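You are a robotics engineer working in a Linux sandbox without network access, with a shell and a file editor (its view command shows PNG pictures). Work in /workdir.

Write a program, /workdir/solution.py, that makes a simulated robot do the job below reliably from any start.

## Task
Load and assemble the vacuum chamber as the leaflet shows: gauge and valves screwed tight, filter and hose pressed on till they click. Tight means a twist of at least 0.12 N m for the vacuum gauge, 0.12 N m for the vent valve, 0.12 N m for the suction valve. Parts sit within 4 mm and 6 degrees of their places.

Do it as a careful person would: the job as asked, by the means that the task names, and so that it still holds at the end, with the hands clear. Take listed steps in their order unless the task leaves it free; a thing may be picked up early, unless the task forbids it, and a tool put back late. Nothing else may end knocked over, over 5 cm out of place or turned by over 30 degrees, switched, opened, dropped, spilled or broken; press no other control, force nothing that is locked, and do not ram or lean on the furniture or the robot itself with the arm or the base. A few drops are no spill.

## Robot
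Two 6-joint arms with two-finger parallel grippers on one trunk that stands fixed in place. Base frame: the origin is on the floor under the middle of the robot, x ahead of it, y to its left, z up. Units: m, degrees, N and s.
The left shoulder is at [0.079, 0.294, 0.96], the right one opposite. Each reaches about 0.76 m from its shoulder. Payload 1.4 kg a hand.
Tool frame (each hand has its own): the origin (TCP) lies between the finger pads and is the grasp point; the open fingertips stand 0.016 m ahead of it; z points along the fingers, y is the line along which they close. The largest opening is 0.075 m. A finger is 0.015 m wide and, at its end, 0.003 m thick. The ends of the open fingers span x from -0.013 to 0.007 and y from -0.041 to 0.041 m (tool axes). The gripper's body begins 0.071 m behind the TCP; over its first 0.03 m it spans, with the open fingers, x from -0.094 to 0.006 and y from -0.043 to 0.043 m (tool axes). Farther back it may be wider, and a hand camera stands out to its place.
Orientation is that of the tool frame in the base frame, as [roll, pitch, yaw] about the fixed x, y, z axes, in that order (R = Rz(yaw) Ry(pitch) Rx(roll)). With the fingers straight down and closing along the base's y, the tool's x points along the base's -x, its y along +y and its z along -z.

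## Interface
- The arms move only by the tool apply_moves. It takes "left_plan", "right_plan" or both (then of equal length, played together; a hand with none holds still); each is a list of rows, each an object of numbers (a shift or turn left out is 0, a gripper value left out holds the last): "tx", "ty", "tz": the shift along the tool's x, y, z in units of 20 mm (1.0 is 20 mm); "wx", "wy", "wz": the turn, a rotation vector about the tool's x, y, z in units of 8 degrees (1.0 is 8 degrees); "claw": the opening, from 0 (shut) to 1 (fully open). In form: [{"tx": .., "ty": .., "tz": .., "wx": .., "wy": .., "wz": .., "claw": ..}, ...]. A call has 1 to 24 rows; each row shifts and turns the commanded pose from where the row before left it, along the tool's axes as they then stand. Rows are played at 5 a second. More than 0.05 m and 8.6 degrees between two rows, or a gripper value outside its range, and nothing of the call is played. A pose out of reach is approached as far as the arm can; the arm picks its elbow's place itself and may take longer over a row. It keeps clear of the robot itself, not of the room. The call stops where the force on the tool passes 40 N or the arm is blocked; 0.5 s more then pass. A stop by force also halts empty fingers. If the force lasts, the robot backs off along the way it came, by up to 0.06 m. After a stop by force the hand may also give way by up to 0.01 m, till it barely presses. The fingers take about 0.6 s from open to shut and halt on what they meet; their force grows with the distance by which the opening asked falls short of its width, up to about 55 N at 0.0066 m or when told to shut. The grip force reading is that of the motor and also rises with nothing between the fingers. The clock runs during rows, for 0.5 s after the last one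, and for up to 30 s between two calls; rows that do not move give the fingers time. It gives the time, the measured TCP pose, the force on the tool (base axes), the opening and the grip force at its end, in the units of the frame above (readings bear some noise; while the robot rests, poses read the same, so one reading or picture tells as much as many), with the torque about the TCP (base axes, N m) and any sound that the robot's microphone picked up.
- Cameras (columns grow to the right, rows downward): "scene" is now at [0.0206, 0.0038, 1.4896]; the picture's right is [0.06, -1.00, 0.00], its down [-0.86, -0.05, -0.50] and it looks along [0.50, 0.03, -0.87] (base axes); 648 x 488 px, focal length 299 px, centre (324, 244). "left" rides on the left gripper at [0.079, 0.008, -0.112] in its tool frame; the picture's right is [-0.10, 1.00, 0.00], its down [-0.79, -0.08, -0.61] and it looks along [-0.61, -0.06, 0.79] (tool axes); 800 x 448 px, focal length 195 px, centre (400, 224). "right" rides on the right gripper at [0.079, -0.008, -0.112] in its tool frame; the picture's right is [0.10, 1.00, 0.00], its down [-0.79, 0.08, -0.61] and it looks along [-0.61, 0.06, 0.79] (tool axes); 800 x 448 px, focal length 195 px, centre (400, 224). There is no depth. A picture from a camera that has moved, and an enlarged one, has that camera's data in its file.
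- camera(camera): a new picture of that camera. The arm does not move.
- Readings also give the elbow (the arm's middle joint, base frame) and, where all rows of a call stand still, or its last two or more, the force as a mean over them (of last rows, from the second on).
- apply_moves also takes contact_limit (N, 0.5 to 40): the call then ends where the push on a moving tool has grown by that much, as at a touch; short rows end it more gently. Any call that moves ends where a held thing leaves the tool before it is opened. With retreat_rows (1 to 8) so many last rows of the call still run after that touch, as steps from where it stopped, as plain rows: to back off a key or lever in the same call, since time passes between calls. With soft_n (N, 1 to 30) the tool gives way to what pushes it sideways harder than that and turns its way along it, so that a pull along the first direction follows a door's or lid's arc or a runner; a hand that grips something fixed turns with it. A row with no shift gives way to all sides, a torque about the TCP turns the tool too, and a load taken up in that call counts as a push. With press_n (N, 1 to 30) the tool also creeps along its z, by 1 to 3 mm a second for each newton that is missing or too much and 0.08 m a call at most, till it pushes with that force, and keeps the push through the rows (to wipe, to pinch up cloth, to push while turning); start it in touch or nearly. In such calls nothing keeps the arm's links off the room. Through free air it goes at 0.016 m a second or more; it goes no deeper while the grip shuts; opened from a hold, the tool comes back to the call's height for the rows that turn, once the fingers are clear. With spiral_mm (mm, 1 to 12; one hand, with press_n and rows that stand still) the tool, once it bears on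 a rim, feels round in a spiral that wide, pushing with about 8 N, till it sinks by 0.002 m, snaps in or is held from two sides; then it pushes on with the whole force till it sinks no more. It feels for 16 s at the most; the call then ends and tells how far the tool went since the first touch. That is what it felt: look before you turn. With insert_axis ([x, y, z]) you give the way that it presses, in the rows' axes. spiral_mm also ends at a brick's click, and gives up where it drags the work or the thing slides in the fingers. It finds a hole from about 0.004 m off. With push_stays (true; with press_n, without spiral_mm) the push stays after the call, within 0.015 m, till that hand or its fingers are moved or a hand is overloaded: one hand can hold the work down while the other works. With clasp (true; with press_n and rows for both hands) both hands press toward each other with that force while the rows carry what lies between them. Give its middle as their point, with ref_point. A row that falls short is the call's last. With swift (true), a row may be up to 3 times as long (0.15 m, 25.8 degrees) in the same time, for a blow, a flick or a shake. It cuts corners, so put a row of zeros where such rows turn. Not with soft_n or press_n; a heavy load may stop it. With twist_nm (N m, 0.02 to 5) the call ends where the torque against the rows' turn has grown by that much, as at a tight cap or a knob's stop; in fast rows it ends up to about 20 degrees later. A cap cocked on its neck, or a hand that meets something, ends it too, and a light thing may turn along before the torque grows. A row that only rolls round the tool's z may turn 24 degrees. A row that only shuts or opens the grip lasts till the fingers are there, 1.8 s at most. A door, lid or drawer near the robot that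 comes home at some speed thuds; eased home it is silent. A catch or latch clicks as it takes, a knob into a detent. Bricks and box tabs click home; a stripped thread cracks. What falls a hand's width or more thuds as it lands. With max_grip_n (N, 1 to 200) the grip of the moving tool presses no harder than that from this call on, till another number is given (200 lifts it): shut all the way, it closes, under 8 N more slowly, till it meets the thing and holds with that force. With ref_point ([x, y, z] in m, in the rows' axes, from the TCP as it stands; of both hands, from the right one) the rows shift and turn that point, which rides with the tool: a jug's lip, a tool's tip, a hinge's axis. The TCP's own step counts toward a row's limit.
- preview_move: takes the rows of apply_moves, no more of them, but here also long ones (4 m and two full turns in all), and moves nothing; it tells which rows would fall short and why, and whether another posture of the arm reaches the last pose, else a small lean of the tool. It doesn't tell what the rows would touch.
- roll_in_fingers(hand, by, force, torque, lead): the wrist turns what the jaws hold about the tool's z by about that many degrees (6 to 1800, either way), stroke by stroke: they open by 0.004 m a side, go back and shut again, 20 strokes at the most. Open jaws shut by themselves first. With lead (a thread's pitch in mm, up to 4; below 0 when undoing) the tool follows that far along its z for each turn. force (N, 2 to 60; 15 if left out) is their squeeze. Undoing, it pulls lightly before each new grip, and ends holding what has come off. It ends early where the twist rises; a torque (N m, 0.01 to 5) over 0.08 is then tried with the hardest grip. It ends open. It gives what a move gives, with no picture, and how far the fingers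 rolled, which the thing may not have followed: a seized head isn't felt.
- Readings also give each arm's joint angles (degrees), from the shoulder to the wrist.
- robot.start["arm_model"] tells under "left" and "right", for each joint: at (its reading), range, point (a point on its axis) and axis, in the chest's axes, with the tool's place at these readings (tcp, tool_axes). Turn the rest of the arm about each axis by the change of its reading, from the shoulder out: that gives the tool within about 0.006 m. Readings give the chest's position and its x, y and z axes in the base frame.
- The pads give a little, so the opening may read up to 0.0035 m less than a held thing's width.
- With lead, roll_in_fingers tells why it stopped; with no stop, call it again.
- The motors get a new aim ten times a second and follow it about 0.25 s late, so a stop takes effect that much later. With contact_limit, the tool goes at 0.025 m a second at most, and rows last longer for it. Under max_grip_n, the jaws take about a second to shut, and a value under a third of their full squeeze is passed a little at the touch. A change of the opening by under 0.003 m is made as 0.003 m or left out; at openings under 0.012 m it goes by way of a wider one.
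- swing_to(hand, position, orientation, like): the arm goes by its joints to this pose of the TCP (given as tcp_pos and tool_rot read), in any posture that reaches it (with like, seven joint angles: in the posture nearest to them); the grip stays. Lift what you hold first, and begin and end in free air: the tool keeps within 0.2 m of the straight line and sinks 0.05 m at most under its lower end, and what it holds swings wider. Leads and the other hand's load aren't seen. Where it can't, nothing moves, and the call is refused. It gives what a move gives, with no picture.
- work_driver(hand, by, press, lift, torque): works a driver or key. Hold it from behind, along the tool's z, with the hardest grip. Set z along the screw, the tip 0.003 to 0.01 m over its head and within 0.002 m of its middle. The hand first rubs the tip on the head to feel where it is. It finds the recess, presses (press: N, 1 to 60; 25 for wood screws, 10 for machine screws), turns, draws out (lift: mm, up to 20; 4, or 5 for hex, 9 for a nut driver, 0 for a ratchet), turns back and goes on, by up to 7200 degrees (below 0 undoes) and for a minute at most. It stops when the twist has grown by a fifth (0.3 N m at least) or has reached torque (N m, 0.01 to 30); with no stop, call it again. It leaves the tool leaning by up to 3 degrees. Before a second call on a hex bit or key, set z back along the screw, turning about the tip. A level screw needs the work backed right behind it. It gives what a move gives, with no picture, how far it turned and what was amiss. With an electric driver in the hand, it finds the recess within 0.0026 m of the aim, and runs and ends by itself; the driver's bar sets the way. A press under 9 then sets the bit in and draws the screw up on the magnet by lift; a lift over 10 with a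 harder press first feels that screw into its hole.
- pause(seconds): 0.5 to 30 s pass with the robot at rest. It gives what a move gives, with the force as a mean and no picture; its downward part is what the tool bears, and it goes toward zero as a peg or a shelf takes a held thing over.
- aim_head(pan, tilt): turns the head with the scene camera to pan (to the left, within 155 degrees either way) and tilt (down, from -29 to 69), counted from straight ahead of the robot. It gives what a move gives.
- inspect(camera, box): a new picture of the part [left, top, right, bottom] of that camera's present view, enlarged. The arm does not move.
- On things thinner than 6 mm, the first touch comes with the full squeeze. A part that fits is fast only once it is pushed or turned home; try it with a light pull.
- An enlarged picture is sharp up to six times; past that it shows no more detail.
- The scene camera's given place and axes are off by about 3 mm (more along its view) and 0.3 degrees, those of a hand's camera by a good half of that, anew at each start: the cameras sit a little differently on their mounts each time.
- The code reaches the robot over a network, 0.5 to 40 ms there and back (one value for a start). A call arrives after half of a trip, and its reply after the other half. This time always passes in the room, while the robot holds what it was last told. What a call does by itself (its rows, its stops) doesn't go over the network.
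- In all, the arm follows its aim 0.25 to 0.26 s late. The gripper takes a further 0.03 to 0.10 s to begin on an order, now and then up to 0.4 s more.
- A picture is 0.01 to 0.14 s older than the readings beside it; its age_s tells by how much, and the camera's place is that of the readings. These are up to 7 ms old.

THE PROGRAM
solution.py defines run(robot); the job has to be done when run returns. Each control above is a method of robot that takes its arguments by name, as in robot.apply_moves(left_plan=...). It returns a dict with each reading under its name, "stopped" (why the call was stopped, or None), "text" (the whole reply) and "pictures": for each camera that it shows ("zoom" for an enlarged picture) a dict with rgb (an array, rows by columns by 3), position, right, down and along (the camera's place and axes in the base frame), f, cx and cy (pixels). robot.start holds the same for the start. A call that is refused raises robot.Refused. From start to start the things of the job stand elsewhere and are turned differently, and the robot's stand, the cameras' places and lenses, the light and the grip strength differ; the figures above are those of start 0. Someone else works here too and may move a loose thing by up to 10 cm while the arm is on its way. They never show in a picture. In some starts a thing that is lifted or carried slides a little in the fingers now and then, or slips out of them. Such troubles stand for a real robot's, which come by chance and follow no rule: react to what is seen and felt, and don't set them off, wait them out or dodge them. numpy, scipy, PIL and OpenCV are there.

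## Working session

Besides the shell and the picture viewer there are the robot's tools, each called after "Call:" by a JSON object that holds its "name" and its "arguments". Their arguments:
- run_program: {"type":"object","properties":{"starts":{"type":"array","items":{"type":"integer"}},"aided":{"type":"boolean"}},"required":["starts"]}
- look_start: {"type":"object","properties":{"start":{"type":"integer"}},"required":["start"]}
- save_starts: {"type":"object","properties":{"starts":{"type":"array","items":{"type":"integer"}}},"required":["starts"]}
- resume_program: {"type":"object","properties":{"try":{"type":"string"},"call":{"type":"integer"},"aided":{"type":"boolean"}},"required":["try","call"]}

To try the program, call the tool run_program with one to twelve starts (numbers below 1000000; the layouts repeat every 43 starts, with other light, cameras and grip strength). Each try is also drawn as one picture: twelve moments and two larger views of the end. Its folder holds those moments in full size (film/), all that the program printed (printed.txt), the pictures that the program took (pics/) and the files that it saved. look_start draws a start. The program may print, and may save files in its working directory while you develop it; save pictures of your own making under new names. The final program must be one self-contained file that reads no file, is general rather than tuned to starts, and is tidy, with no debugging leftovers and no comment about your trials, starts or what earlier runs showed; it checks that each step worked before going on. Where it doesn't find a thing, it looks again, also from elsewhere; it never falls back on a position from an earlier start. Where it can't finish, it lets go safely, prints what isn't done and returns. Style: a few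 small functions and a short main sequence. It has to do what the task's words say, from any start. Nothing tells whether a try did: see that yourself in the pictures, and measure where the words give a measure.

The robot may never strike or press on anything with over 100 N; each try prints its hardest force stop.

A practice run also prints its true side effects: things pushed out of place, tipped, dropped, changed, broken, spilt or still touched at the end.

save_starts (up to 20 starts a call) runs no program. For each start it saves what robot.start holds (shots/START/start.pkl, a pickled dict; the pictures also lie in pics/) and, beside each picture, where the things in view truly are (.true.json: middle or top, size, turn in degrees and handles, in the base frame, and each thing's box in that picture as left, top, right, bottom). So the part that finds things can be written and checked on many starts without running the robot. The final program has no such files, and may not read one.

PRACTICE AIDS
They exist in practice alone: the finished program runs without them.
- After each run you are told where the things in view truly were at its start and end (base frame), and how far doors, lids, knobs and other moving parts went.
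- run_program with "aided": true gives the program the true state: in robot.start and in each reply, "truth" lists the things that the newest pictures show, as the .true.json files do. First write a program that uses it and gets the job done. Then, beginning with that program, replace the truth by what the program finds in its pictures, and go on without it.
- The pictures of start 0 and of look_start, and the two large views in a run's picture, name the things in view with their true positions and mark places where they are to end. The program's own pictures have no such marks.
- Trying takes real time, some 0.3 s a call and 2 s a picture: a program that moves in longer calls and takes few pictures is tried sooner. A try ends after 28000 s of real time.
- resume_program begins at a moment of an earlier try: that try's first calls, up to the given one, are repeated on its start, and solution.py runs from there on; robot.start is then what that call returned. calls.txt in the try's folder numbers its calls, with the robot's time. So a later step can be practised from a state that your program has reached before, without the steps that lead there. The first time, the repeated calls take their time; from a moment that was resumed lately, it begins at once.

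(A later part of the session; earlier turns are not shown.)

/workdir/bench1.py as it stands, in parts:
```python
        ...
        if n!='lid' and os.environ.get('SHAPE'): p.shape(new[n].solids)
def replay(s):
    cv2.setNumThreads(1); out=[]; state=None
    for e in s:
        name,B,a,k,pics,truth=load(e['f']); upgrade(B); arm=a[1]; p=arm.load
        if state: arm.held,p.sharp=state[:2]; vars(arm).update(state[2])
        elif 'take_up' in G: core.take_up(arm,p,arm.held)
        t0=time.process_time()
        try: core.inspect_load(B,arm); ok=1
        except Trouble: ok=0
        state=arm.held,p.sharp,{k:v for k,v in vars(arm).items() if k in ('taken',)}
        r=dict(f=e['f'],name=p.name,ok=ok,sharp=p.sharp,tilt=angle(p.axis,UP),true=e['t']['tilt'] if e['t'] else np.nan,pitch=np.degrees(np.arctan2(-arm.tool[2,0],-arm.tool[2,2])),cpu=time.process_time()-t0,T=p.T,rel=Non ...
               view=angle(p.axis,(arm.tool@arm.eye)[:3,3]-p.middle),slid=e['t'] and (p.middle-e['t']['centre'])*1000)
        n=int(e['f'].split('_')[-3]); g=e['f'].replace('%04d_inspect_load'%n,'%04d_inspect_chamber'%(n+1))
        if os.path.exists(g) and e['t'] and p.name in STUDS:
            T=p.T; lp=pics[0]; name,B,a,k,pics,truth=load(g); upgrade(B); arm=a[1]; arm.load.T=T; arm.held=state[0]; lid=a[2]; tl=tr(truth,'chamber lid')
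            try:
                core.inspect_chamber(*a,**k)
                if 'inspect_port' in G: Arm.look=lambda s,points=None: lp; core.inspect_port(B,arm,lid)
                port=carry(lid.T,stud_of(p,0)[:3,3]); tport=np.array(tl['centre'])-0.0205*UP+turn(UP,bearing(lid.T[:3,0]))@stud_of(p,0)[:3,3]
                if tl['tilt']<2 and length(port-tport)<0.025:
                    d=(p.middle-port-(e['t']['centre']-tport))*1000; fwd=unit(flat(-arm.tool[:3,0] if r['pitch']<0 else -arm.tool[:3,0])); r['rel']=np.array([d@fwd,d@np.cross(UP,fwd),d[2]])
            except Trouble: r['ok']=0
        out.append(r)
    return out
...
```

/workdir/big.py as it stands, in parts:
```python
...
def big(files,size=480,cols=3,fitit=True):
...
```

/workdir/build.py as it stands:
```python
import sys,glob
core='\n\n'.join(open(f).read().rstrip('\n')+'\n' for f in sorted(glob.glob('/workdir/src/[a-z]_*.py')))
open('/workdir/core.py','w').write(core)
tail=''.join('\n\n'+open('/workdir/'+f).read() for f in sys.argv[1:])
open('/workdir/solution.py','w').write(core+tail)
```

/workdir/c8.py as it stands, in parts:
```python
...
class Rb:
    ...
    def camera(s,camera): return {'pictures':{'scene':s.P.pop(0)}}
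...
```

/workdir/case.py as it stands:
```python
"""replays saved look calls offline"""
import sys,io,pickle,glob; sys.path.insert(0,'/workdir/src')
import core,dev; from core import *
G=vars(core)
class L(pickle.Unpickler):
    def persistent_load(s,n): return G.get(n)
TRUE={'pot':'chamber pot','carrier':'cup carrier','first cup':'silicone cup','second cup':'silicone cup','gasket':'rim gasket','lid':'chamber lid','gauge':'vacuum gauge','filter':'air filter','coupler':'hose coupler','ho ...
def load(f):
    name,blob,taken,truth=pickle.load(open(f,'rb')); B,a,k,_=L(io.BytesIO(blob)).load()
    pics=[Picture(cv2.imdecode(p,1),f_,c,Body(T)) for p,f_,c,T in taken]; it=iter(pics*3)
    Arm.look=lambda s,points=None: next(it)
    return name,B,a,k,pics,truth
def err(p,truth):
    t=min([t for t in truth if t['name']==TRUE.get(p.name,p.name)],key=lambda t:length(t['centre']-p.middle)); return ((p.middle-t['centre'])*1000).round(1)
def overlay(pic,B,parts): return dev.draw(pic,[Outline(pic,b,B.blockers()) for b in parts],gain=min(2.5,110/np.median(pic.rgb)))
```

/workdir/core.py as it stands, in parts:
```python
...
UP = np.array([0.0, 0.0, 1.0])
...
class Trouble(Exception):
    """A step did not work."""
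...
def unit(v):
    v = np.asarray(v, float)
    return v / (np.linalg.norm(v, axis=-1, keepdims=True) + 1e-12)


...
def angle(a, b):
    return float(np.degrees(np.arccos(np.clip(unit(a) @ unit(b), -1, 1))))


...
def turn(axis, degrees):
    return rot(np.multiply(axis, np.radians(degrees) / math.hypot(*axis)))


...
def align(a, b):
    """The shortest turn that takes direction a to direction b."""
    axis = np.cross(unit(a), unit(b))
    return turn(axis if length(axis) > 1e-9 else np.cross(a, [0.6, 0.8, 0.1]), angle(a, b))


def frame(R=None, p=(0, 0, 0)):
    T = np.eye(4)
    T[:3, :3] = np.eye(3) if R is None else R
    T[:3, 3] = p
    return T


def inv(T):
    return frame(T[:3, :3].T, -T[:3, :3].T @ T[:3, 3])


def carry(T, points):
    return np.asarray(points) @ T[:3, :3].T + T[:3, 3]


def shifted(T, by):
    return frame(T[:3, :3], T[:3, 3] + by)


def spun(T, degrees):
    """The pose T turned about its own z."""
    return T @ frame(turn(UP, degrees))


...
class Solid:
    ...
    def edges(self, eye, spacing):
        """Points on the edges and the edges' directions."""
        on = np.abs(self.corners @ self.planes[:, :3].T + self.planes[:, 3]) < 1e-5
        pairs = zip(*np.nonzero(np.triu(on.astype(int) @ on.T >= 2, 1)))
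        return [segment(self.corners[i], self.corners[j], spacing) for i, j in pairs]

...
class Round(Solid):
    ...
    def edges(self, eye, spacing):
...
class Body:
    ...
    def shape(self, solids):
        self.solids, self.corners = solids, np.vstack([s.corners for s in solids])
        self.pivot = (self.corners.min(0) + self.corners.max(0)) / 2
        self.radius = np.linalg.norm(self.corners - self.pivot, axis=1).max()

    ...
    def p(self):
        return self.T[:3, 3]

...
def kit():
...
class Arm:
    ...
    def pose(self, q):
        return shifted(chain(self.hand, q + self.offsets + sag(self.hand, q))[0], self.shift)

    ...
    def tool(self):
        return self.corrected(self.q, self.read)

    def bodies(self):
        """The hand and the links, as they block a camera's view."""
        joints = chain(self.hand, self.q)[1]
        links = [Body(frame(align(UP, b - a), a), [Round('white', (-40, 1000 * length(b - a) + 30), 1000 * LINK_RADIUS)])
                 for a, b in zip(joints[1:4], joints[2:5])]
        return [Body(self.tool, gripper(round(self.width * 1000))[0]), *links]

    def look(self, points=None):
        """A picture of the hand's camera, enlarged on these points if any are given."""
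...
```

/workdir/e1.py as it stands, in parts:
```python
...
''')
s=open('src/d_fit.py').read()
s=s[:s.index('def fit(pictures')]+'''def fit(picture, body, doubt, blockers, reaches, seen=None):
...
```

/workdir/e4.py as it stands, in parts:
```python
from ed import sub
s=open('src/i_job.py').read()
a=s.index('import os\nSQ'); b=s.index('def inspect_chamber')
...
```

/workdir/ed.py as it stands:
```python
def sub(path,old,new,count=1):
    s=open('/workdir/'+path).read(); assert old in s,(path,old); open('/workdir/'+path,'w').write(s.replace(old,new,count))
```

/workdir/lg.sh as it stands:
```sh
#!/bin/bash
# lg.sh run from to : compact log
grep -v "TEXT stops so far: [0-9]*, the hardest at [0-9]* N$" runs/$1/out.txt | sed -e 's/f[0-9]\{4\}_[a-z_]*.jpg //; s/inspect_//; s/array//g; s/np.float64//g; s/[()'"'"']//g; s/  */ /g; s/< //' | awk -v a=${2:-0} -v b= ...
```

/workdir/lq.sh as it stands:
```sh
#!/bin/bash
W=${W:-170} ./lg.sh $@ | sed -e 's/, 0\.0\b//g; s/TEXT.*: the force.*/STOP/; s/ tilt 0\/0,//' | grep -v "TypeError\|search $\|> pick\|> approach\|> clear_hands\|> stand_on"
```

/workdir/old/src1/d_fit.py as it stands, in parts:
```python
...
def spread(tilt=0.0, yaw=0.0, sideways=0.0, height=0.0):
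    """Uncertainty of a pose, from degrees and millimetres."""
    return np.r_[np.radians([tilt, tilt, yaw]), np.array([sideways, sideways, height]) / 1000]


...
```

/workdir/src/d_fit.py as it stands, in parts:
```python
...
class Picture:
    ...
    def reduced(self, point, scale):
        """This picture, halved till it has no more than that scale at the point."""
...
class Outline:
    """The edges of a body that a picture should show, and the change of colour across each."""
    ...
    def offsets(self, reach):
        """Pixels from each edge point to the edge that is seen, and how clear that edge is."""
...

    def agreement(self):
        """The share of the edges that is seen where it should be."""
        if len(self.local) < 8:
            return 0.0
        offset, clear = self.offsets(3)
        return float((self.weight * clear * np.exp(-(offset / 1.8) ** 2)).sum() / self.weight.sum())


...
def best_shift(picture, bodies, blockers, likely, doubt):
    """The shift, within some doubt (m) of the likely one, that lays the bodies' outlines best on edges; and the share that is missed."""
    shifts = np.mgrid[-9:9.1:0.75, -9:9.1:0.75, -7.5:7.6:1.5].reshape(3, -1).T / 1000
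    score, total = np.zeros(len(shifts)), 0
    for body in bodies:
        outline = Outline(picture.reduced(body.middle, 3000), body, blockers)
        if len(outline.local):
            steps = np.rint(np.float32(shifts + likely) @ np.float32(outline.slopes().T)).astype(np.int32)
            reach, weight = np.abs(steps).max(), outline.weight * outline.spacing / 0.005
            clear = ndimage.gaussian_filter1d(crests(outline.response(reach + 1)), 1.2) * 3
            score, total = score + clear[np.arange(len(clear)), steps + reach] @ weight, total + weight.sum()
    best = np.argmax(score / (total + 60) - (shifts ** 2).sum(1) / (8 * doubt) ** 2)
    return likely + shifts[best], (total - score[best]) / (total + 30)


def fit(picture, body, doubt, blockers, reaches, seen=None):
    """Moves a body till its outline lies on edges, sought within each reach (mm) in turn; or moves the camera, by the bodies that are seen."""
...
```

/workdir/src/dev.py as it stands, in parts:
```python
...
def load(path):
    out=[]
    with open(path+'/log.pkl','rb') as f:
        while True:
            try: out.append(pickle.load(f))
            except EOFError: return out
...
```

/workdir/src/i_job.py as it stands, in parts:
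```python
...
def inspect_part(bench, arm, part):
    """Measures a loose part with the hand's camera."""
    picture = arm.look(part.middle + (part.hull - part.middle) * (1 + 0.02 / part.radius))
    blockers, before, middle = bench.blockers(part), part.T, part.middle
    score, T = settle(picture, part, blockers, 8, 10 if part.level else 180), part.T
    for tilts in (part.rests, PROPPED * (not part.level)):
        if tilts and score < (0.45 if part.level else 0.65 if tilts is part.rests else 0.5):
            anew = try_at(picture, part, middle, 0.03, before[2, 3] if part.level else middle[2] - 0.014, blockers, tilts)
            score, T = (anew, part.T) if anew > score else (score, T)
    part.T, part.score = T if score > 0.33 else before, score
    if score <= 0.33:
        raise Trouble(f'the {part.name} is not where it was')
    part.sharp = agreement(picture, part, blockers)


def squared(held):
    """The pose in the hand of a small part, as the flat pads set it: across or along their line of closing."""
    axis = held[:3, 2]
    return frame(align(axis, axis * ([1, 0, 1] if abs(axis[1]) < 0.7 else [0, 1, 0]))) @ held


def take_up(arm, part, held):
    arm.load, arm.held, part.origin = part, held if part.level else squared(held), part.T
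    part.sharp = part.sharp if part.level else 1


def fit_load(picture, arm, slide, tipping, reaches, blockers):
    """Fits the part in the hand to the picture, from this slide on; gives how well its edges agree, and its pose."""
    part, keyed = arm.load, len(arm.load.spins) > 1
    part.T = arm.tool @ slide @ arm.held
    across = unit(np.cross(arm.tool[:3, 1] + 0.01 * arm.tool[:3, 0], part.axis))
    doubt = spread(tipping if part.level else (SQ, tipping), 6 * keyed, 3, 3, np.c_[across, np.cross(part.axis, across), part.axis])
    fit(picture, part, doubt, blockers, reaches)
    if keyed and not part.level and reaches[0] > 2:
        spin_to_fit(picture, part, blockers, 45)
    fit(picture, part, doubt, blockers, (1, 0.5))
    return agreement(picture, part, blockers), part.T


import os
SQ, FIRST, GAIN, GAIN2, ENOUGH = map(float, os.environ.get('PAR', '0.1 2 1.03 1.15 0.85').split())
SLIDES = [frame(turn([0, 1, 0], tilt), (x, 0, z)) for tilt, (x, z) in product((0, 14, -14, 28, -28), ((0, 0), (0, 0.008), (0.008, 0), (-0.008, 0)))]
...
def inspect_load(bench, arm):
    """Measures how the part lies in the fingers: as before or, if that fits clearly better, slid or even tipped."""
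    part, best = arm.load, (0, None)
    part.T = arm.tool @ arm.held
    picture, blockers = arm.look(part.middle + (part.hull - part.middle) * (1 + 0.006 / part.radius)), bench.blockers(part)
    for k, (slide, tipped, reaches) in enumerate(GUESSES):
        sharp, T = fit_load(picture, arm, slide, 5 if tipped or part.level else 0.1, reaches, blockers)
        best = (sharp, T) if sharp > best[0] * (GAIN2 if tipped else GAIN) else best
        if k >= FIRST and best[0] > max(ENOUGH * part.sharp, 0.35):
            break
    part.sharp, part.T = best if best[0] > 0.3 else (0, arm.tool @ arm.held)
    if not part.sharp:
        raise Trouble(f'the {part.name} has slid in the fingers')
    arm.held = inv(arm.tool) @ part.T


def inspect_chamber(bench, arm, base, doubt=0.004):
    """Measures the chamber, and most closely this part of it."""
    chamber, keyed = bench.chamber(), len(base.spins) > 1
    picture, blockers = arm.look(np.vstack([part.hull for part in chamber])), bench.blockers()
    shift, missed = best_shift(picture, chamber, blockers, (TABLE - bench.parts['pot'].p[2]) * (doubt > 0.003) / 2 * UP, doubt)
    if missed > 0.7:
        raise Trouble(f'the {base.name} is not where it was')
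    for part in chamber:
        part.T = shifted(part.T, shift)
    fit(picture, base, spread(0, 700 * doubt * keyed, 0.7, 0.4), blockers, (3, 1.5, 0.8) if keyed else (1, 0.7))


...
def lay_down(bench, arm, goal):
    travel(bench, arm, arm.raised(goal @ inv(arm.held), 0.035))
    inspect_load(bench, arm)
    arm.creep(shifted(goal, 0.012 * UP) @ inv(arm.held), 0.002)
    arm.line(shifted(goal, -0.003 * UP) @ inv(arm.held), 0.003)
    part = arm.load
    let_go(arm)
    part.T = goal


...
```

View /workdir/v/m.jpg

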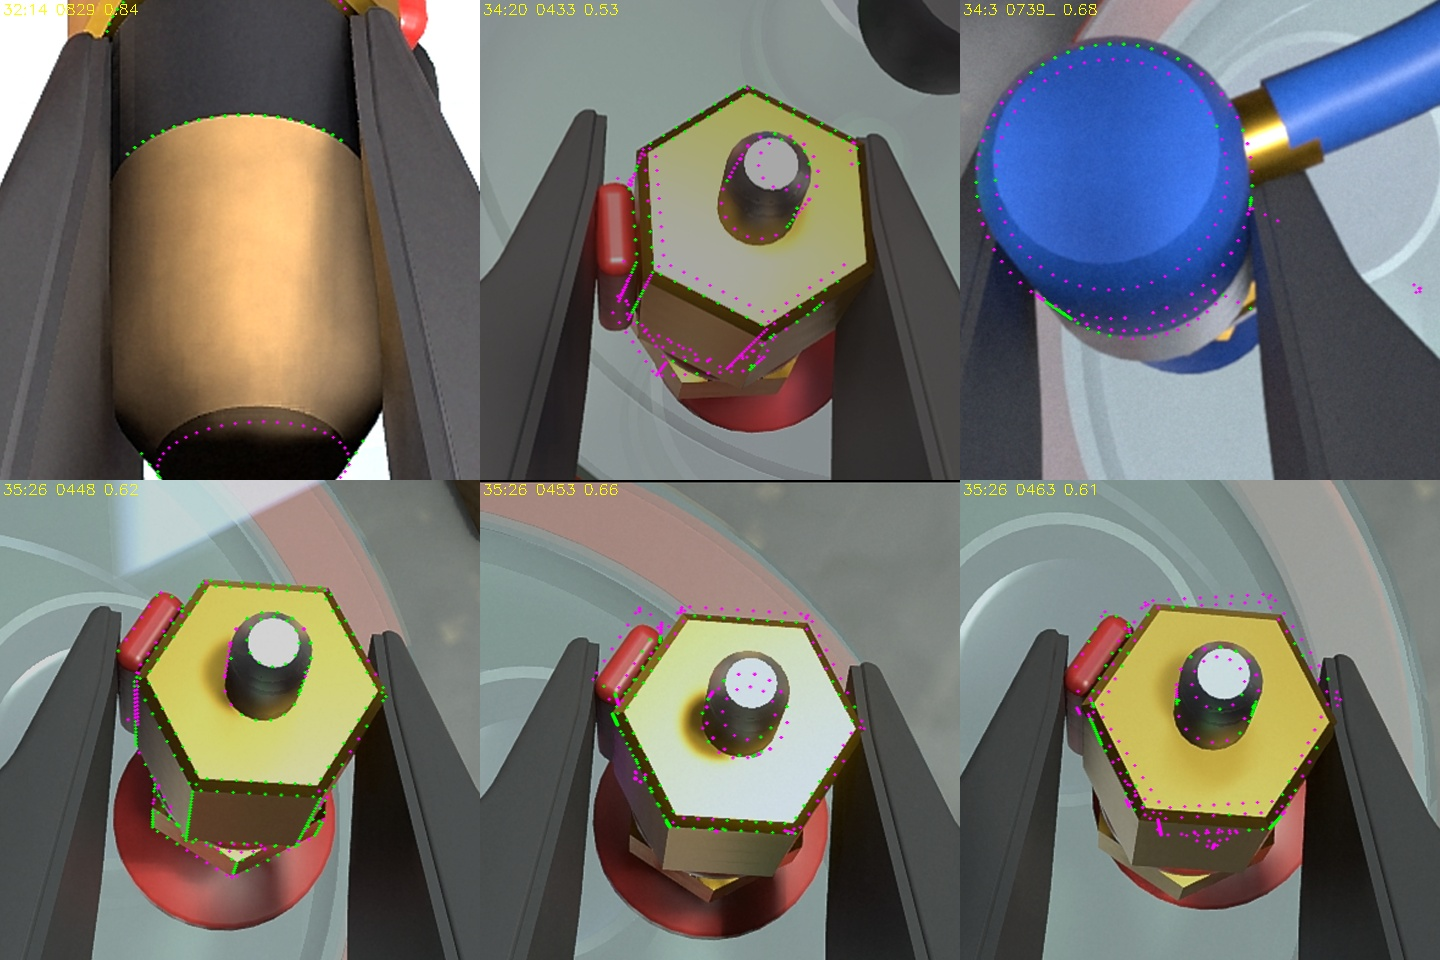

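```bash
cd /workdir && cat > e5.py <<'EOF'
from ed import sub
sub('src/d_fit.py','''    def agreement(self):
        """The share of the edges that is seen where it should be."""
        if len(self.local) < 8:
            return 0.0
        offset, clear = self.offsets(3)
        return float((self.weight * clear * np.exp(-(offset / 1.8) ** 2)).sum() / self.weight.sum())
''','''    def seen(self):
        """How well each edge point is seen where it should be (0 to 1)."""
        offset, clear = self.offsets(3)
        return clear * np.exp(-(offset / 1.8) ** 2)

    def agreement(self):
        return float(np.average(self.seen(), weights=self.weight)) if len(self.local) >= 8 else 0.0

    def evidence(self):
        """The length of outline, as the camera sees it, that is found; less some for what is missed."""
        sight = unit(self.local[:, :3] - carry(inv(self.body.T), self.picture.camera.p))
        lengths = self.spacing * np.linalg.norm(np.cross(sight, self.local[:, 3:]), axis=1)
        return float(lengths * self.weight @ (self.seen() - EV[1])) if len(self.local) else 0.0


import os
EV = list(map(float, os.environ.get('EV', '8000 0.15').split()))
''')
sub('src/i_job.py',"    return agreement(picture, part, blockers), part.T\n","    return Outline(picture.reduced(part.middle, EV[0]), part, blockers).evidence(), part.T\n")
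sub('src/i_job.py',"        if k >= FIRST and best[0] > max(ENOUGH * part.sharp, 0.35):\n            break\n    part.sharp, part.T = best if best[0] > 0.3 else (0, arm.tool @ arm.held)\n    if not part.sharp:\n",
"        if k >= FIRST and best[0] > ENOUGH * part.sharp:\n            break\n    part.sharp, part.T = best\n    if agreement(picture, part, blockers) < 0.3:\n        part.T = arm.tool @ arm.held\n")
sub('src/i_job.py',"    part, best = arm.load, (0, None)\n    part.T = arm.tool @ arm.held\n","    part = arm.load\n    part.T = arm.tool @ arm.held\n    best = 0, part.T\n")
sub('src/i_job.py',"    part.sharp = part.sharp if part.level else 1\n","    part.sharp = np.inf\n")
sub('src/i_job.py',"    part.sharp = agreement(picture, part, blockers)\n","")
EOF
python e5.py; python build.py && SHAPE=1 PAR='0.1 2 1.03 1.2 0.8' python bench1.py f valve filter coupler
```

```text
coupler   -90 n 31 tilt err 0.4/1.1 >3.5: 0 rel med [-0.9  6.9 -1. ] p90 dev [3.9 1.2 1.5] lat p90 8.5
coupler   -55 n  9 tilt err 5.6/5.8 >3.5: 9 rel med [ 0.8  5.5 -1.8] p90 dev [1.  0.7 3.3] lat p90 6.2
coupler    35 n  4 tilt err 1.1/1.4 >3.5: 0 rel med [ 7.7  3.  -0.5] p90 dev [2.  0.7 0.8] lat p90 8.7
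filter    -90 n 14 tilt err 1.2/1.7 >3.5: 0 rel med [-0.4  0.  -1.5] p90 dev [0.5 1.  2.8] lat p90 1.4
filter    -55 n 37 tilt err 1.3/28.7 >3.5:17 rel med [-0.3  0.6  0.1] p90 dev [ 2.9  1.4 12.4] lat p90 2.9
suction   -90 n 11 tilt err 0.6/0.9 >3.5: 0 rel med [-0.2  0.3 -1.1] p90 dev [1.1 1.1 1.9] lat p90 1.9
suction   -55 n 72 tilt err 0.5/1.1 >3.5: 0 rel med [ 0.2  0.1 -1.8] p90 dev [1.  1.  1.9] lat p90 1.3
suction   -15 n 10 tilt err 0.4/1.3 >3.5: 0 rel med [ 1.6  0.2 -1.7] p90 dev [2.  0.5 1.5] lat p90 2.7
suction    35 n  4 tilt err 0.7/1.6 >3.5: 0 rel med [ 2.4 -0.7 -0.2] p90 dev [0.9 0.4 0.2] lat p90 3.3
vent val  -90 n 50 tilt err 0.3/0.6 >3.5: 0 rel med [-0.3  0.2 -1.3] p90 dev [1.1 0.8 1.2] lat p90 1.5
vent val  -55 n 54 tilt err 0.5/1.1 >3.5: 0 rel med [-0.2  0.3 -1.7] p90 dev [1.1 1.2 1.3] lat p90 1.6
not ok 43 tilt>3.5 ['32:14 0829', '32:14 0882', '32:20 0336', '32:20 0505', '32:20 0509', '34:20 0431', '34:3 0736_', '34:3 0739_', '34:3 0743_', '34:3 0746_', '34:3 0749_', '34:3 0754_', '34:3 0758_', '34:3 0762_', '34:3 0765_', '34:3 0770_', '34:5 0759_', '34:5 0761_', '34:5 0765_', '34:5 0768_', '34:5 0773_', '34:5 0777_', '34:5 0783_', '34:5 0788_', '34:5 0792_', '34:5 0799_', '34:5 0803_', '34:5 0808_', '34:5 0812_', '34:5 0816_', '34:5 0819_', '34:5 0824_', '34:5 0828_', '34:5 0833_', '34:7 0769_', '34:7 0771_', '34:7 0778_', '34:7 0783_'] cpu 0.66
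```

```bash
cd /workdir && sed -i "s/'0.1 2 1.03 1.15 0.85'/'0.1 2 1.03 1.2 0.8'/" src/i_job.py && python build.py && cat > b4.py <<'EOF'
from c5 import *
import big
f0=core.fit_load
def fl(*a):
    r=f0(*a); print('%.0f@%.0f'%(1000*r[0],angle(r[1][:3,2],UP)),end=' '); return r
core.fit_load=fl
i0=core.inspect_load
def il(B,arm):
    core.take_up(arm,arm.load,arm.held); print('\n',arm.load.name,end=' '); i0(B,arm)
core.inspect_load=il
big.big([glob.glob('runs/0%s_start%s/case_%04d_*'%(*x.split(':')[:2],int(x.split(':')[2])))[0] for x in sys.argv[1:]])
EOF
python b4.py 34:5:759 34:7:769 32:14:829 34:3:736 32:20:505 34:20:431
```

```text
 filter -16@92 -6@92 -17@92 -9@92 -11@92 -9@92 27@75 -1@77 -22@78 2@80 25@109 -2@97 9@104 -9@106 32@67 -20@63 -14@66 15@65 12@116 -6@118 -13@118 -11@121 
 filter 45@49 45@49 47@50 42@49 -5@49 10@49 35@58 53@60 -8@61 54@60 47@48 41@49 48@47 1@46 11@69 15@72 -12@78 36@65 16@31 9@26 18@31 -3@24 
 filter 35@3 35@3 37@7 17@3 7@3 2@3 47@24 47@24 -1@15 8@12 13@18 15@15 3@9 23@14 48@25 48@25 25@34 3@21 16@24 29@32 16@27 11@23 
 coupler 67@91 62@91 84@86 78@91 20@91 59@91 66@76 73@77 67@77 61@75 59@100 35@99 7@105 46@101 79@69 81@68 66@68 2@58 12@117 3@121 7@119 27@118 
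 suction valve -11@121 -0@121 11@119 20@121 11@121 8@121 8@134 27@134 38@137 3@140 5@116 -10@102 6@105 6@107 -8@148 21@148 23@154 -4@153 -2@92 1@92 -13@89 8@96 
 vent valve -3@71 4@71 6@70 -6@71 -0@71 -12@71 -3@59 -12@57 68@60 -2@56 8@84 -23@84 -16@85 -7@84 18@43 -8@46 -6@44 -7@46 -22@99 -16@96 -13@97 -9@100 
```

View /workdir/v/m.jpg

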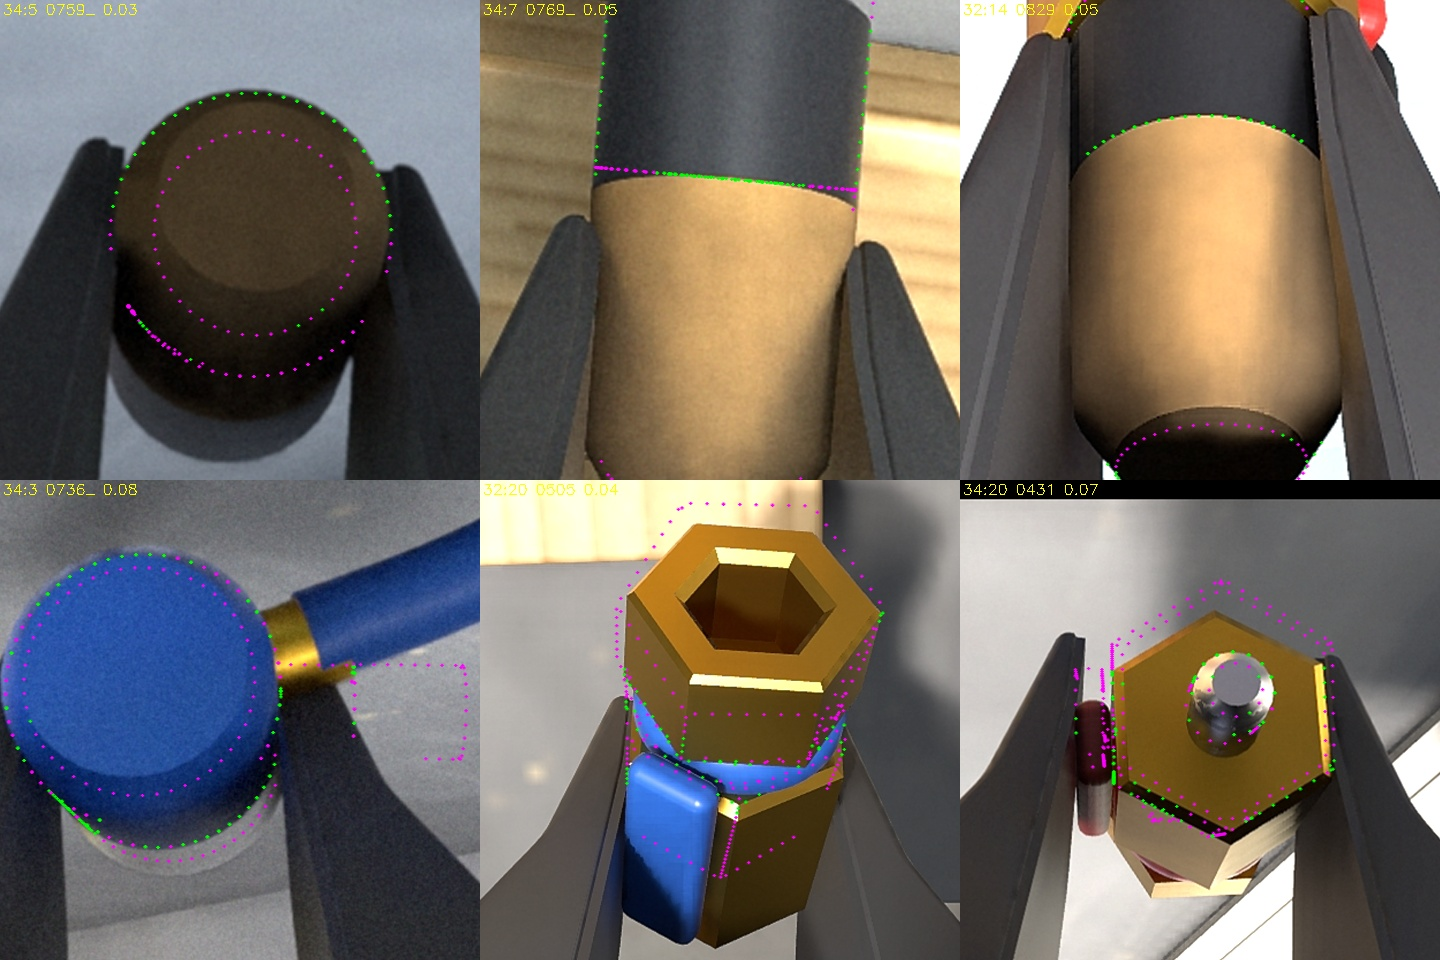

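```bash
cd /workdir && cat > e6.py <<'EOF'
from ed import sub
sub('src/d_fit.py',"    shifts = np.mgrid[-9:9.1:0.75, -9:9.1:0.75, -7.5:7.6:1.5].reshape(3, -1).T / 1000\n","    shifts = np.mgrid[-9:9.1:0.75, -9:9.1:0.75, -7.5:7.6:1.5].reshape(3, -1).T / 1000 @ align(UP, picture.camera.p - bodies[0].middle).T\n")
s=open('src/i_job.py').read()
a=s.index('def fit_load'); b=s.index('def inspect_chamber')
s=s[:a]+'''def seek_load(picture, part, blockers):
    """Shifts a part in the hand, and rolls a small one, to where it lies best on the picture's edges."""
    start, found = part.T, []
    for spin in range(-40, 41, 8) if len(part.spins) > 1 and not part.level else [0]:
        part.T = spun(start, spin)
        shift, missed = best_shift(picture, [part], blockers, 0, 0.005)
        found.append((missed + abs(spin) / 2000, shifted(part.T, shift)))
    part.T = min(found, key=lambda pair: pair[0])[1]


def fit_load(picture, arm, tilt, moved, blockers):
    """Fits the part in the hand to the picture: with a tilt, tipped by about that much; gives the evidence, and its pose."""
    part = arm.load
    part.T = arm.tool @ frame(turn([0, 1, 0], tilt or 0)) @ arm.held
    if moved:
        seek_load(picture, part, blockers)
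    across = unit(np.cross(arm.tool[:3, 1] + 0.01 * arm.tool[:3, 0], part.axis))
    tipping = 5 if part.level else (0.1, 0.1 if tilt is None else 4)
    doubt = spread(tipping, 6 * (len(part.spins) > 1), 3, 3, np.c_[across, np.cross(part.axis, across), part.axis])
    fit(picture, part, doubt, blockers, (8, 4, 2, 1, 0.5) if part.level else (1.5, 1, 0.5))
    return Outline(picture.reduced(part.middle, EV[0]), part, blockers).evidence(), part.T


import os
GAIN, GAIN2, GAIN3, ENOUGH = map(float, os.environ.get('PAR', '0.002 0.015 0.001 0.8').split())
GUESSES = [(None, False), (None, True), (0, False), *((side * tilt, True) for tilt in range(6, 31, 6) for side in (1, -1))]


def inspect_load(bench, arm):
    """Measures how the part lies in the fingers: as before or, if that fits clearly better, slid or even tipped."""
    part, found = arm.load, []
    part.T = arm.tool @ arm.held
    picture, blockers = arm.look(part.middle + (part.hull - part.middle) * (1 + 0.006 / part.radius)), bench.blockers(part)
    for tilt, moved in GUESSES:
        evidence, T = fit_load(picture, arm, tilt, moved, blockers)
        found.append((evidence - GAIN * moved - (0 if tilt is None else GAIN2 + GAIN3 * abs(tilt)), evidence, T))
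        _, evidence, part.T = max(found, key=lambda guess: guess[0])
        if len(found) > 2 and evidence > ENOUGH * part.sharp:
            break
    if agreement(picture, part, blockers) < 0.3:
        part.T = arm.tool @ arm.held
        raise Trouble(f'the {part.name} has slid in the fingers')
    arm.held, part.sharp = inv(arm.tool) @ part.T, evidence


'''+s[b:]
open('src/i_job.py','w').write(s)
EOF
python e6.py; python build.py; python b4.py 34:5:759 34:7:769 32:14:829 34:3:736 32:20:505 34:20:431
```

```text
 filter -16@92 -6@92 -16@92 4@82 17@100 27@76 -6@104 13@74 25@109 30@65 21@111 18@62 7@119 
 filter 44@49 44@49 46@50 46@50 45@49 42@54 46@46 35@65 24@37 34@65 8@27 11@78 5@21 
 filter 35@3 35@3 36@5 38@10 33@3 48@18 13@12 46@24 14@19 47@25 17@24 48@25 42@32 
 coupler 66@91 49@91 72@87 70@84 64@98 65@77 59@101 81@70 54@105 71@68 42@114 59@63 29@120 
 suction valve -13@121 88@121 2@120 89@121 109@119 27@131 -10@111 35@140 1@103 12@144 -8@100 39@151 12@92 
 vent valve -3@71 120@71 -2@70 26@65 72@73 50@59 58@83 4@52 3@87 22@46 22@94 24@41 -6@100 
```

View /workdir/v/m.jpg

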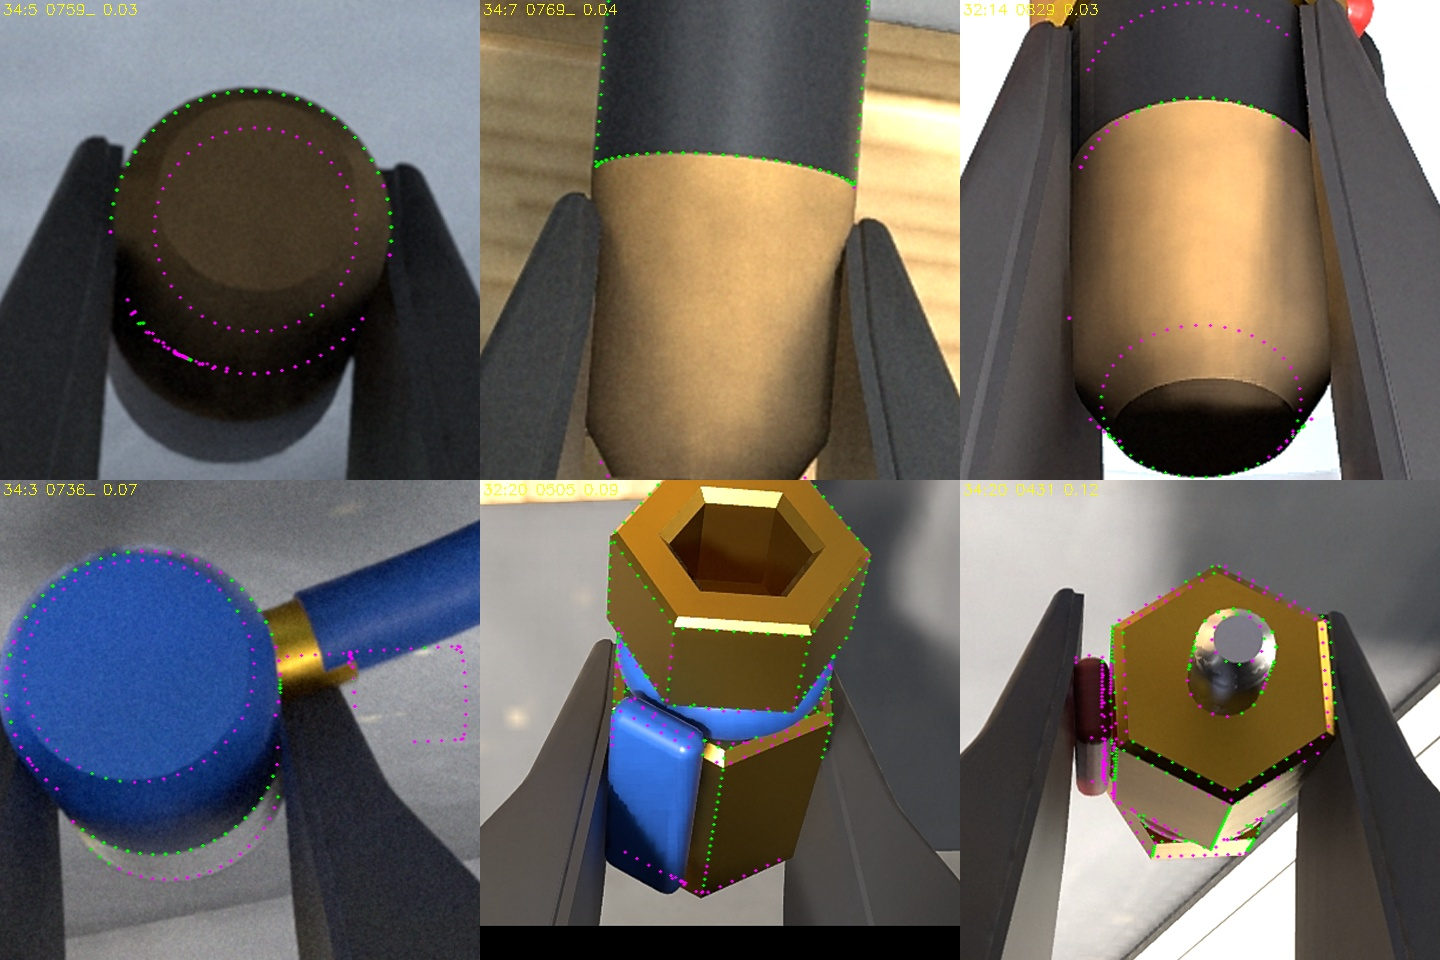

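```bash
cd /workdir && cat > e7.py <<'EOF'
s=open('src/i_job.py').read()
a=s.index('def squared'); b=s.index('def seek_load')
s=s[:a]+'''def take_up(arm, part, held):
    """Notes that the hand holds a part. The pads set a small one in their middle, and across or along their line of closing."""
    if not part.level:
        axis, middle = held[:3, 2], carry(held, part.pivot[2] * UP)
        R = align(axis, axis * ([1, 0, 1] if abs(axis[1]) < 0.7 else [0, 1, 0]))
        held = frame(R, middle * [1, 0, 1] - R @ middle) @ held
    arm.load, arm.held, part.origin, part.sharp = part, held, part.T, np.inf


'''+s[b:]
open('src/i_job.py','w').write(s)
EOF
python e7.py; python build.py;  time SHAPE=1 python bench1.py g valve filter coupler gauge
```

```text
Still running in the background as job /tmp/bash_jobs.1000/bd23554b2454 (pid 13547).
```

```bash
cd /workdir && cat /tmp/bash_jobs.1000/bd23554b2454/stdout; ps aux | grep bench1 | head; free -m
```

```text
agent    13681  0.0  0.0   4320  2664 ?        S    14:42   0:00 grep bench1
               total        used        free      shared  buff/cache   available
Mem:            3984         558        2836          13         845        3425
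Swap:              0           0           0
```

```bash
cd /workdir && kill -- -$(cat /tmp/bash_jobs.1000/bd23554b2454/pid); sleep 1; cat > pr.py <<'EOF'
from c5 import *
import cProfile,pstats
cv2.setNumThreads(1)
name,B,a,k,pics,truth=load(glob.glob('runs/034_start20/case_0431_*')[0]); arm=a[1]; p=arm.load
p.shape({q.name:q for q in kit()}[p.name].solids); core.take_up(arm,p,arm.held)
pr=cProfile.Profile(); pr.enable(); core.inspect_load(B,arm); pr.disable(); pstats.Stats(pr).sort_stats('cumtime').print_stats(14)
EOF
python pr.py | cut -c1-140 | tail -22
```

```text
         1699847 function calls (1699570 primitive calls) in 3.538 seconds

   Ordered by: cumulative time
   List reduced from 277 to 14 due to restriction <14>

   ncalls  tottime  percall  cumtime  percall filename:lineno(function)
        1    0.000    0.000    3.538    3.538 /workdir/core.py:1488(inspect_load)
       13    0.001    0.000    3.512    0.270 /workdir/core.py:1470(fit_load)
       11    0.003    0.000    2.835    0.258 /workdir/core.py:1460(seek_load)
      121    1.200    0.010    2.820    0.023 /workdir/core.py:533(best_shift)
      174    0.035    0.000    1.648    0.009 /workdir/core.py:454(__init__)
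     4176    0.131    0.000    0.799    0.000 /workdir/core.py:345(hit)
       13    0.006    0.000    0.534    0.041 /workdir/core.py:548(fit)
      522    0.020    0.000    0.443    0.001 /workdir/core.py:238(edges)
    13314    0.090    0.000    0.435    0.000 /workdir/core.py:219(segment)
    44394    0.415    0.000    0.415    0.000 {method 'reduce' of 'numpy.ufunc' objects}
     4872    0.157    0.000    0.410    0.000 /workdir/core.py:295(span)
      291    0.086    0.000    0.361    0.001 /workdir/core.py:483(response)
```

```bash
cd /workdir && python - <<'EOF'
from ed import sub
sub('bench1.py',"        t0=time.process_time()\n","        t0=time.process_time(); del GS[:]\n")
sub('bench1.py',"T=p.T,rel=None,","T=p.T,rel=None,gs=GS[:],")
sub('bench1.py',"def replay(s):","""GS=[]
_fl=core.fit_load
def fl(picture,arm,tilt,moved,blockers):
    r=_fl(picture,arm,tilt,moved,blockers); o=Outline(picture.reduced(arm.load.middle,8000),arm.load,blockers); o.seen=lambda: np.ones(len(o.local))+0.15
    GS.append((tilt,moved,r[0],o.evidence(),angle(r[1][:3,2],UP))); return r
core.fit_load=fl
def replay(s):
    s=s[:7]""")
EOF
cp core.py v/core_g.py; (SHAPE=1 nohup python bench1.py g valve filter coupler gauge > v/bench_g.txt 2>&1 &) ; sleep 2; W=190 ./lq.sh 035_start19 395 900 | grep -v "^\[[0-9 s]*\] *\(chamber\|wind\|load\)" | cut -c1-200 | tail -60
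```

```text
[561 1073s] > shift_aside gauge
[561 1073s] > move_roughly
[561 1073s] TROUBLE in move_roughly a pose is out of the left arms reach
[561 1073s] TROUBLE in shift_aside a pose is out of the left arms reach
[572 1096s] search filter 0.34 [-3.2 -9. 4.1] tilt 114/92
[572 1096s] survey pump --- leaf 8 pot 8 hold 4 gaug 43 filt 9 coup 13
[572 1096s] STATE 572 gauge
[572 1096s] TROUBLE in approach no hand can take the gauge toward its place
[572 1096s] TROUBLE in stand_on no hand can take the gauge toward its place
[572 1096s] > shift_aside gauge
[572 1096s] > move_roughly
[572 1096s] TROUBLE in move_roughly a pose is out of the left arms reach
[572 1096s] TROUBLE in shift_aside a pose is out of the left arms reach
[573 1119s] TEXT left hand out of reach, approached as far as the arm can: row 1 row 1: the arm cant take that pose from this posture; short by 0.01 m and 2.0 degrees
[584 1121s] search filter 0.31 [-345.2 631.3 4.7] tilt 120/92
[584 1121s] survey pump --- leaf 8 pot 8 hold 4 gaug 43 filt 719 coup 13
[584 1121s] STATE 584 gauge
[584 1121s] TROUBLE in approach no hand can take the gauge toward its place
[584 1121s] TROUBLE in stand_on no hand can take the gauge toward its place
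[584 1121s] > shift_aside gauge
[584 1121s] > move_roughly
[584 1121s] TROUBLE in move_roughly a pose is out of the left arms reach
[584 1121s] TROUBLE in shift_aside a pose is out of the left arms reach
[598 1152s] search gauge 0.42 [43.6 1.6 -2.5] tilt 75/0
[598 1152s] search filter 0.34 [-3.3 -9.1 4. ] tilt 114/92
[598 1152s] survey pump ? leaf 7 pot 8 hold 4 gaug 43 filt 9 coup 13
[598 1152s] > look_from left
[607 1181s] search gauge 0.42 [43.6 1.6 -2.5] tilt 75/0
[607 1181s] > look_from right
[617 1197s] search gauge 0.74 [ 3.3 -1.4 0.2] tilt 1/0
[617 1197s] STATE 617 gauge
[617 1197s] TROUBLE in approach no hand can take the gauge toward its place
[617 1197s] TROUBLE in stand_on no hand can take the gauge toward its place
[617 1197s] > shift_aside gauge
[617 1197s] TROUBLE in shift_aside no hand can get at the gauge
[627 1212s] search gauge 0.41 [43.8 1.5 -2.4] tilt 75/0
[627 1212s] search filter 0.31 [-2.7 -9.1 4.5] tilt 117/92
[627 1212s] survey pump ? leaf 7 pot 8 hold 4 gaug 43 filt 9 coup 13
[627 1212s] > look_from left
[636 1244s] search gauge 0.41 [43.8 1.5 -2.4] tilt 75/0
[636 1244s] > look_from right
[646 1259s] search gauge 0.75 [ 3.1 -1.3 0.2] tilt 1/0
[646 1259s] STATE 646 gauge
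[646 1259s] TROUBLE in approach no hand can take the gauge toward its place
[646 1259s] TROUBLE in stand_on no hand can take the gauge toward its place
[646 1259s] > shift_aside gauge
[646 1259s] TROUBLE in shift_aside no hand can get at the gauge
[646 1259s] cpu 433
[647 1259s] END chamber pot [0. 0. 0.] -90.0 0
[647 1259s] END cup carrier [ 1. -1. -2.] 91.0 0
[647 1259s] END silicone cup [ 2. -43. -3.] -69.0 0
[647 1259s] END silicone cup [ 0. 41. -3.] 176.0 0
[647 1259s] END rim gasket [ 0. 0. 39.] -172.0 0
[647 1259s] END chamber lid [-1. -1. 60.] -93.0 0
[647 1259s] END vacuum gauge [134. -25. -18.] 27.0 0
[647 1259s] END vent valve [-32. -49. 88.] -39.0 0
[647 1259s] END suction valve [-25. 48. 88.] 46.0 0
[647 1259s] END air filter [ 118. -410. -33.] 145.0 92
[647 1259s] END hose coupler [125. 99. -31.] -21.0 90
[647 1259s] END fittings holder [ 95. -240. -30.] -90.0 0
```

```bash
cd /workdir && W=190 ./lq.sh 035_start31 0 900 | cut -c1-200 | tail -42; ls runs/035_start31 | grep -v "^case\|^f0\|^state"; ls shots | tr '\n' ' '
```

```text
[272 702s] search filter 0.31 [ 13.6 -229.6 15.5] tilt 109/92
[272 702s] survey gask 4 pump ? leaf 13 lid 2 pot 6 hold 2 gaug 13 suct 5 vent 4 filt 230 coup 11
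[272 702s] STATE 272 gasket
[272 702s] > draw_out gasket
[272 702s] TROUBLE in approach no hand can take the gasket toward its place
[272 702s] TROUBLE in draw_out no hand can take the gasket toward its place
[281 702s] search filter 0.30 [ 13.5 -229.5 15.4] tilt 109/92
[281 702s] survey gask 4 pump ? leaf 14 lid 2 pot 6 hold 2 gaug 13 suct 5 vent 4 filt 229 coup 11
[281 702s] STATE 281 gasket
[281 702s] > draw_out gasket
[281 702s] TROUBLE in approach no hand can take the gasket toward its place
[281 702s] TROUBLE in draw_out no hand can take the gasket toward its place
[290 702s] search filter 0.31 [389.5 823.3 4.4] tilt 117/92
[290 702s] survey gask 4 pump ? leaf 13 lid 2 pot 6 hold 2 gaug 13 suct 6 vent 4 filt 910 coup 11
[290 702s] STATE 290 gasket
[290 702s] > draw_out gasket
[290 702s] TROUBLE in approach no hand can take the gasket toward its place
[290 702s] TROUBLE in draw_out no hand can take the gasket toward its place
[299 702s] search filter 0.30 [ 12.8 -228.4 15.5] tilt 110/92
[299 702s] survey gask 4 pump ? leaf 14 lid 2 pot 6 hold 2 gaug 13 suct 6 vent 4 filt 228 coup 11
[299 702s] STATE 299 gasket
[299 702s] > draw_out gasket
[299 702s] TROUBLE in approach no hand can take the gasket toward its place
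[299 702s] TROUBLE in draw_out no hand can take the gasket toward its place
[308 702s] search filter 0.31 [ 13.6 -229.7 15.5] tilt 110/92
[308 702s] survey gask 4 pump ? leaf 13 lid 2 pot 6 hold 2 gaug 13 suct 6 vent 4 filt 230 coup 11
[308 702s] STATE 308 gasket
[308 702s] > draw_out gasket
[308 702s] TROUBLE in approach no hand can take the gasket toward its place
[308 702s] TROUBLE in draw_out no hand can take the gasket toward its place
[308 702s] cpu 469
[309 702s] END chamber pot [0. 0. 0.] -90.0 0
[309 702s] END cup carrier [ 2. 0. -2.] -89.0 0
[309 702s] END silicone cup [ 2. -42. -3.] 4.0 0
[309 702s] END silicone cup [ 2. 43. -3.] 133.0 0
[309 702s] END rim gasket [119. 202. -35.] -89.0 0
[309 702s] END chamber lid [ -50. -308. -22.] -172.0 0
[309 702s] END vacuum gauge [ 119. -264. -2.] 61.0 0
[309 702s] END vent valve [163. -74. -32.] 158.0 91
[309 702s] END suction valve [154. 18. -32.] -6.0 91
[309 702s] END air filter [105. -21. -33.] 128.0 92
[309 702s] END hose coupler [133. 163. -31.] 32.0 90
calls.txt
film
film.png
log.pkl
out.txt
pics
printed.txt
solution.py
0 1 10 11 12 13 14 15 16 17 18 19 2 20 21 22 23 24 25 26 27 28 29 3 30 31 4 5 6 7 8 9 
```

```bash
cd /workdir && ls runs/035_start31/film runs/035_start31/pics | tail -8; cat > crop.py <<'EOF'
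import sys,cv2,glob,numpy as np
ims=[]
for s in sys.argv[1:]:
    f=glob.glob('shots/%s/pics/*scene.png'%s)[0]; im=cv2.imread(f)[10:330,90:590]; im=cv2.resize(cv2.convertScaleAbs(im,alpha=min(2,120/np.median(im))),None,fx=1.55,fy=1.55,interpolation=cv2.INTER_CUBIC); cv2.putText(im,s,(5,25),0,0.9,(0,255,255),2); ims.append(im)
ims+=[ims[0]*0]*(len(ims)%2); cv2.imwrite('v/m.jpg',np.vstack([np.hstack(ims[i:i+2]) for i in range(0,len(ims),2)]))
EOF
python crop.py 19 31 17 6
```

```text
336_zoom.json
336_zoom.png
337_zoom.json
337_zoom.png
338_zoom.json
338_zoom.png
339_scene.json
339_scene.png
```

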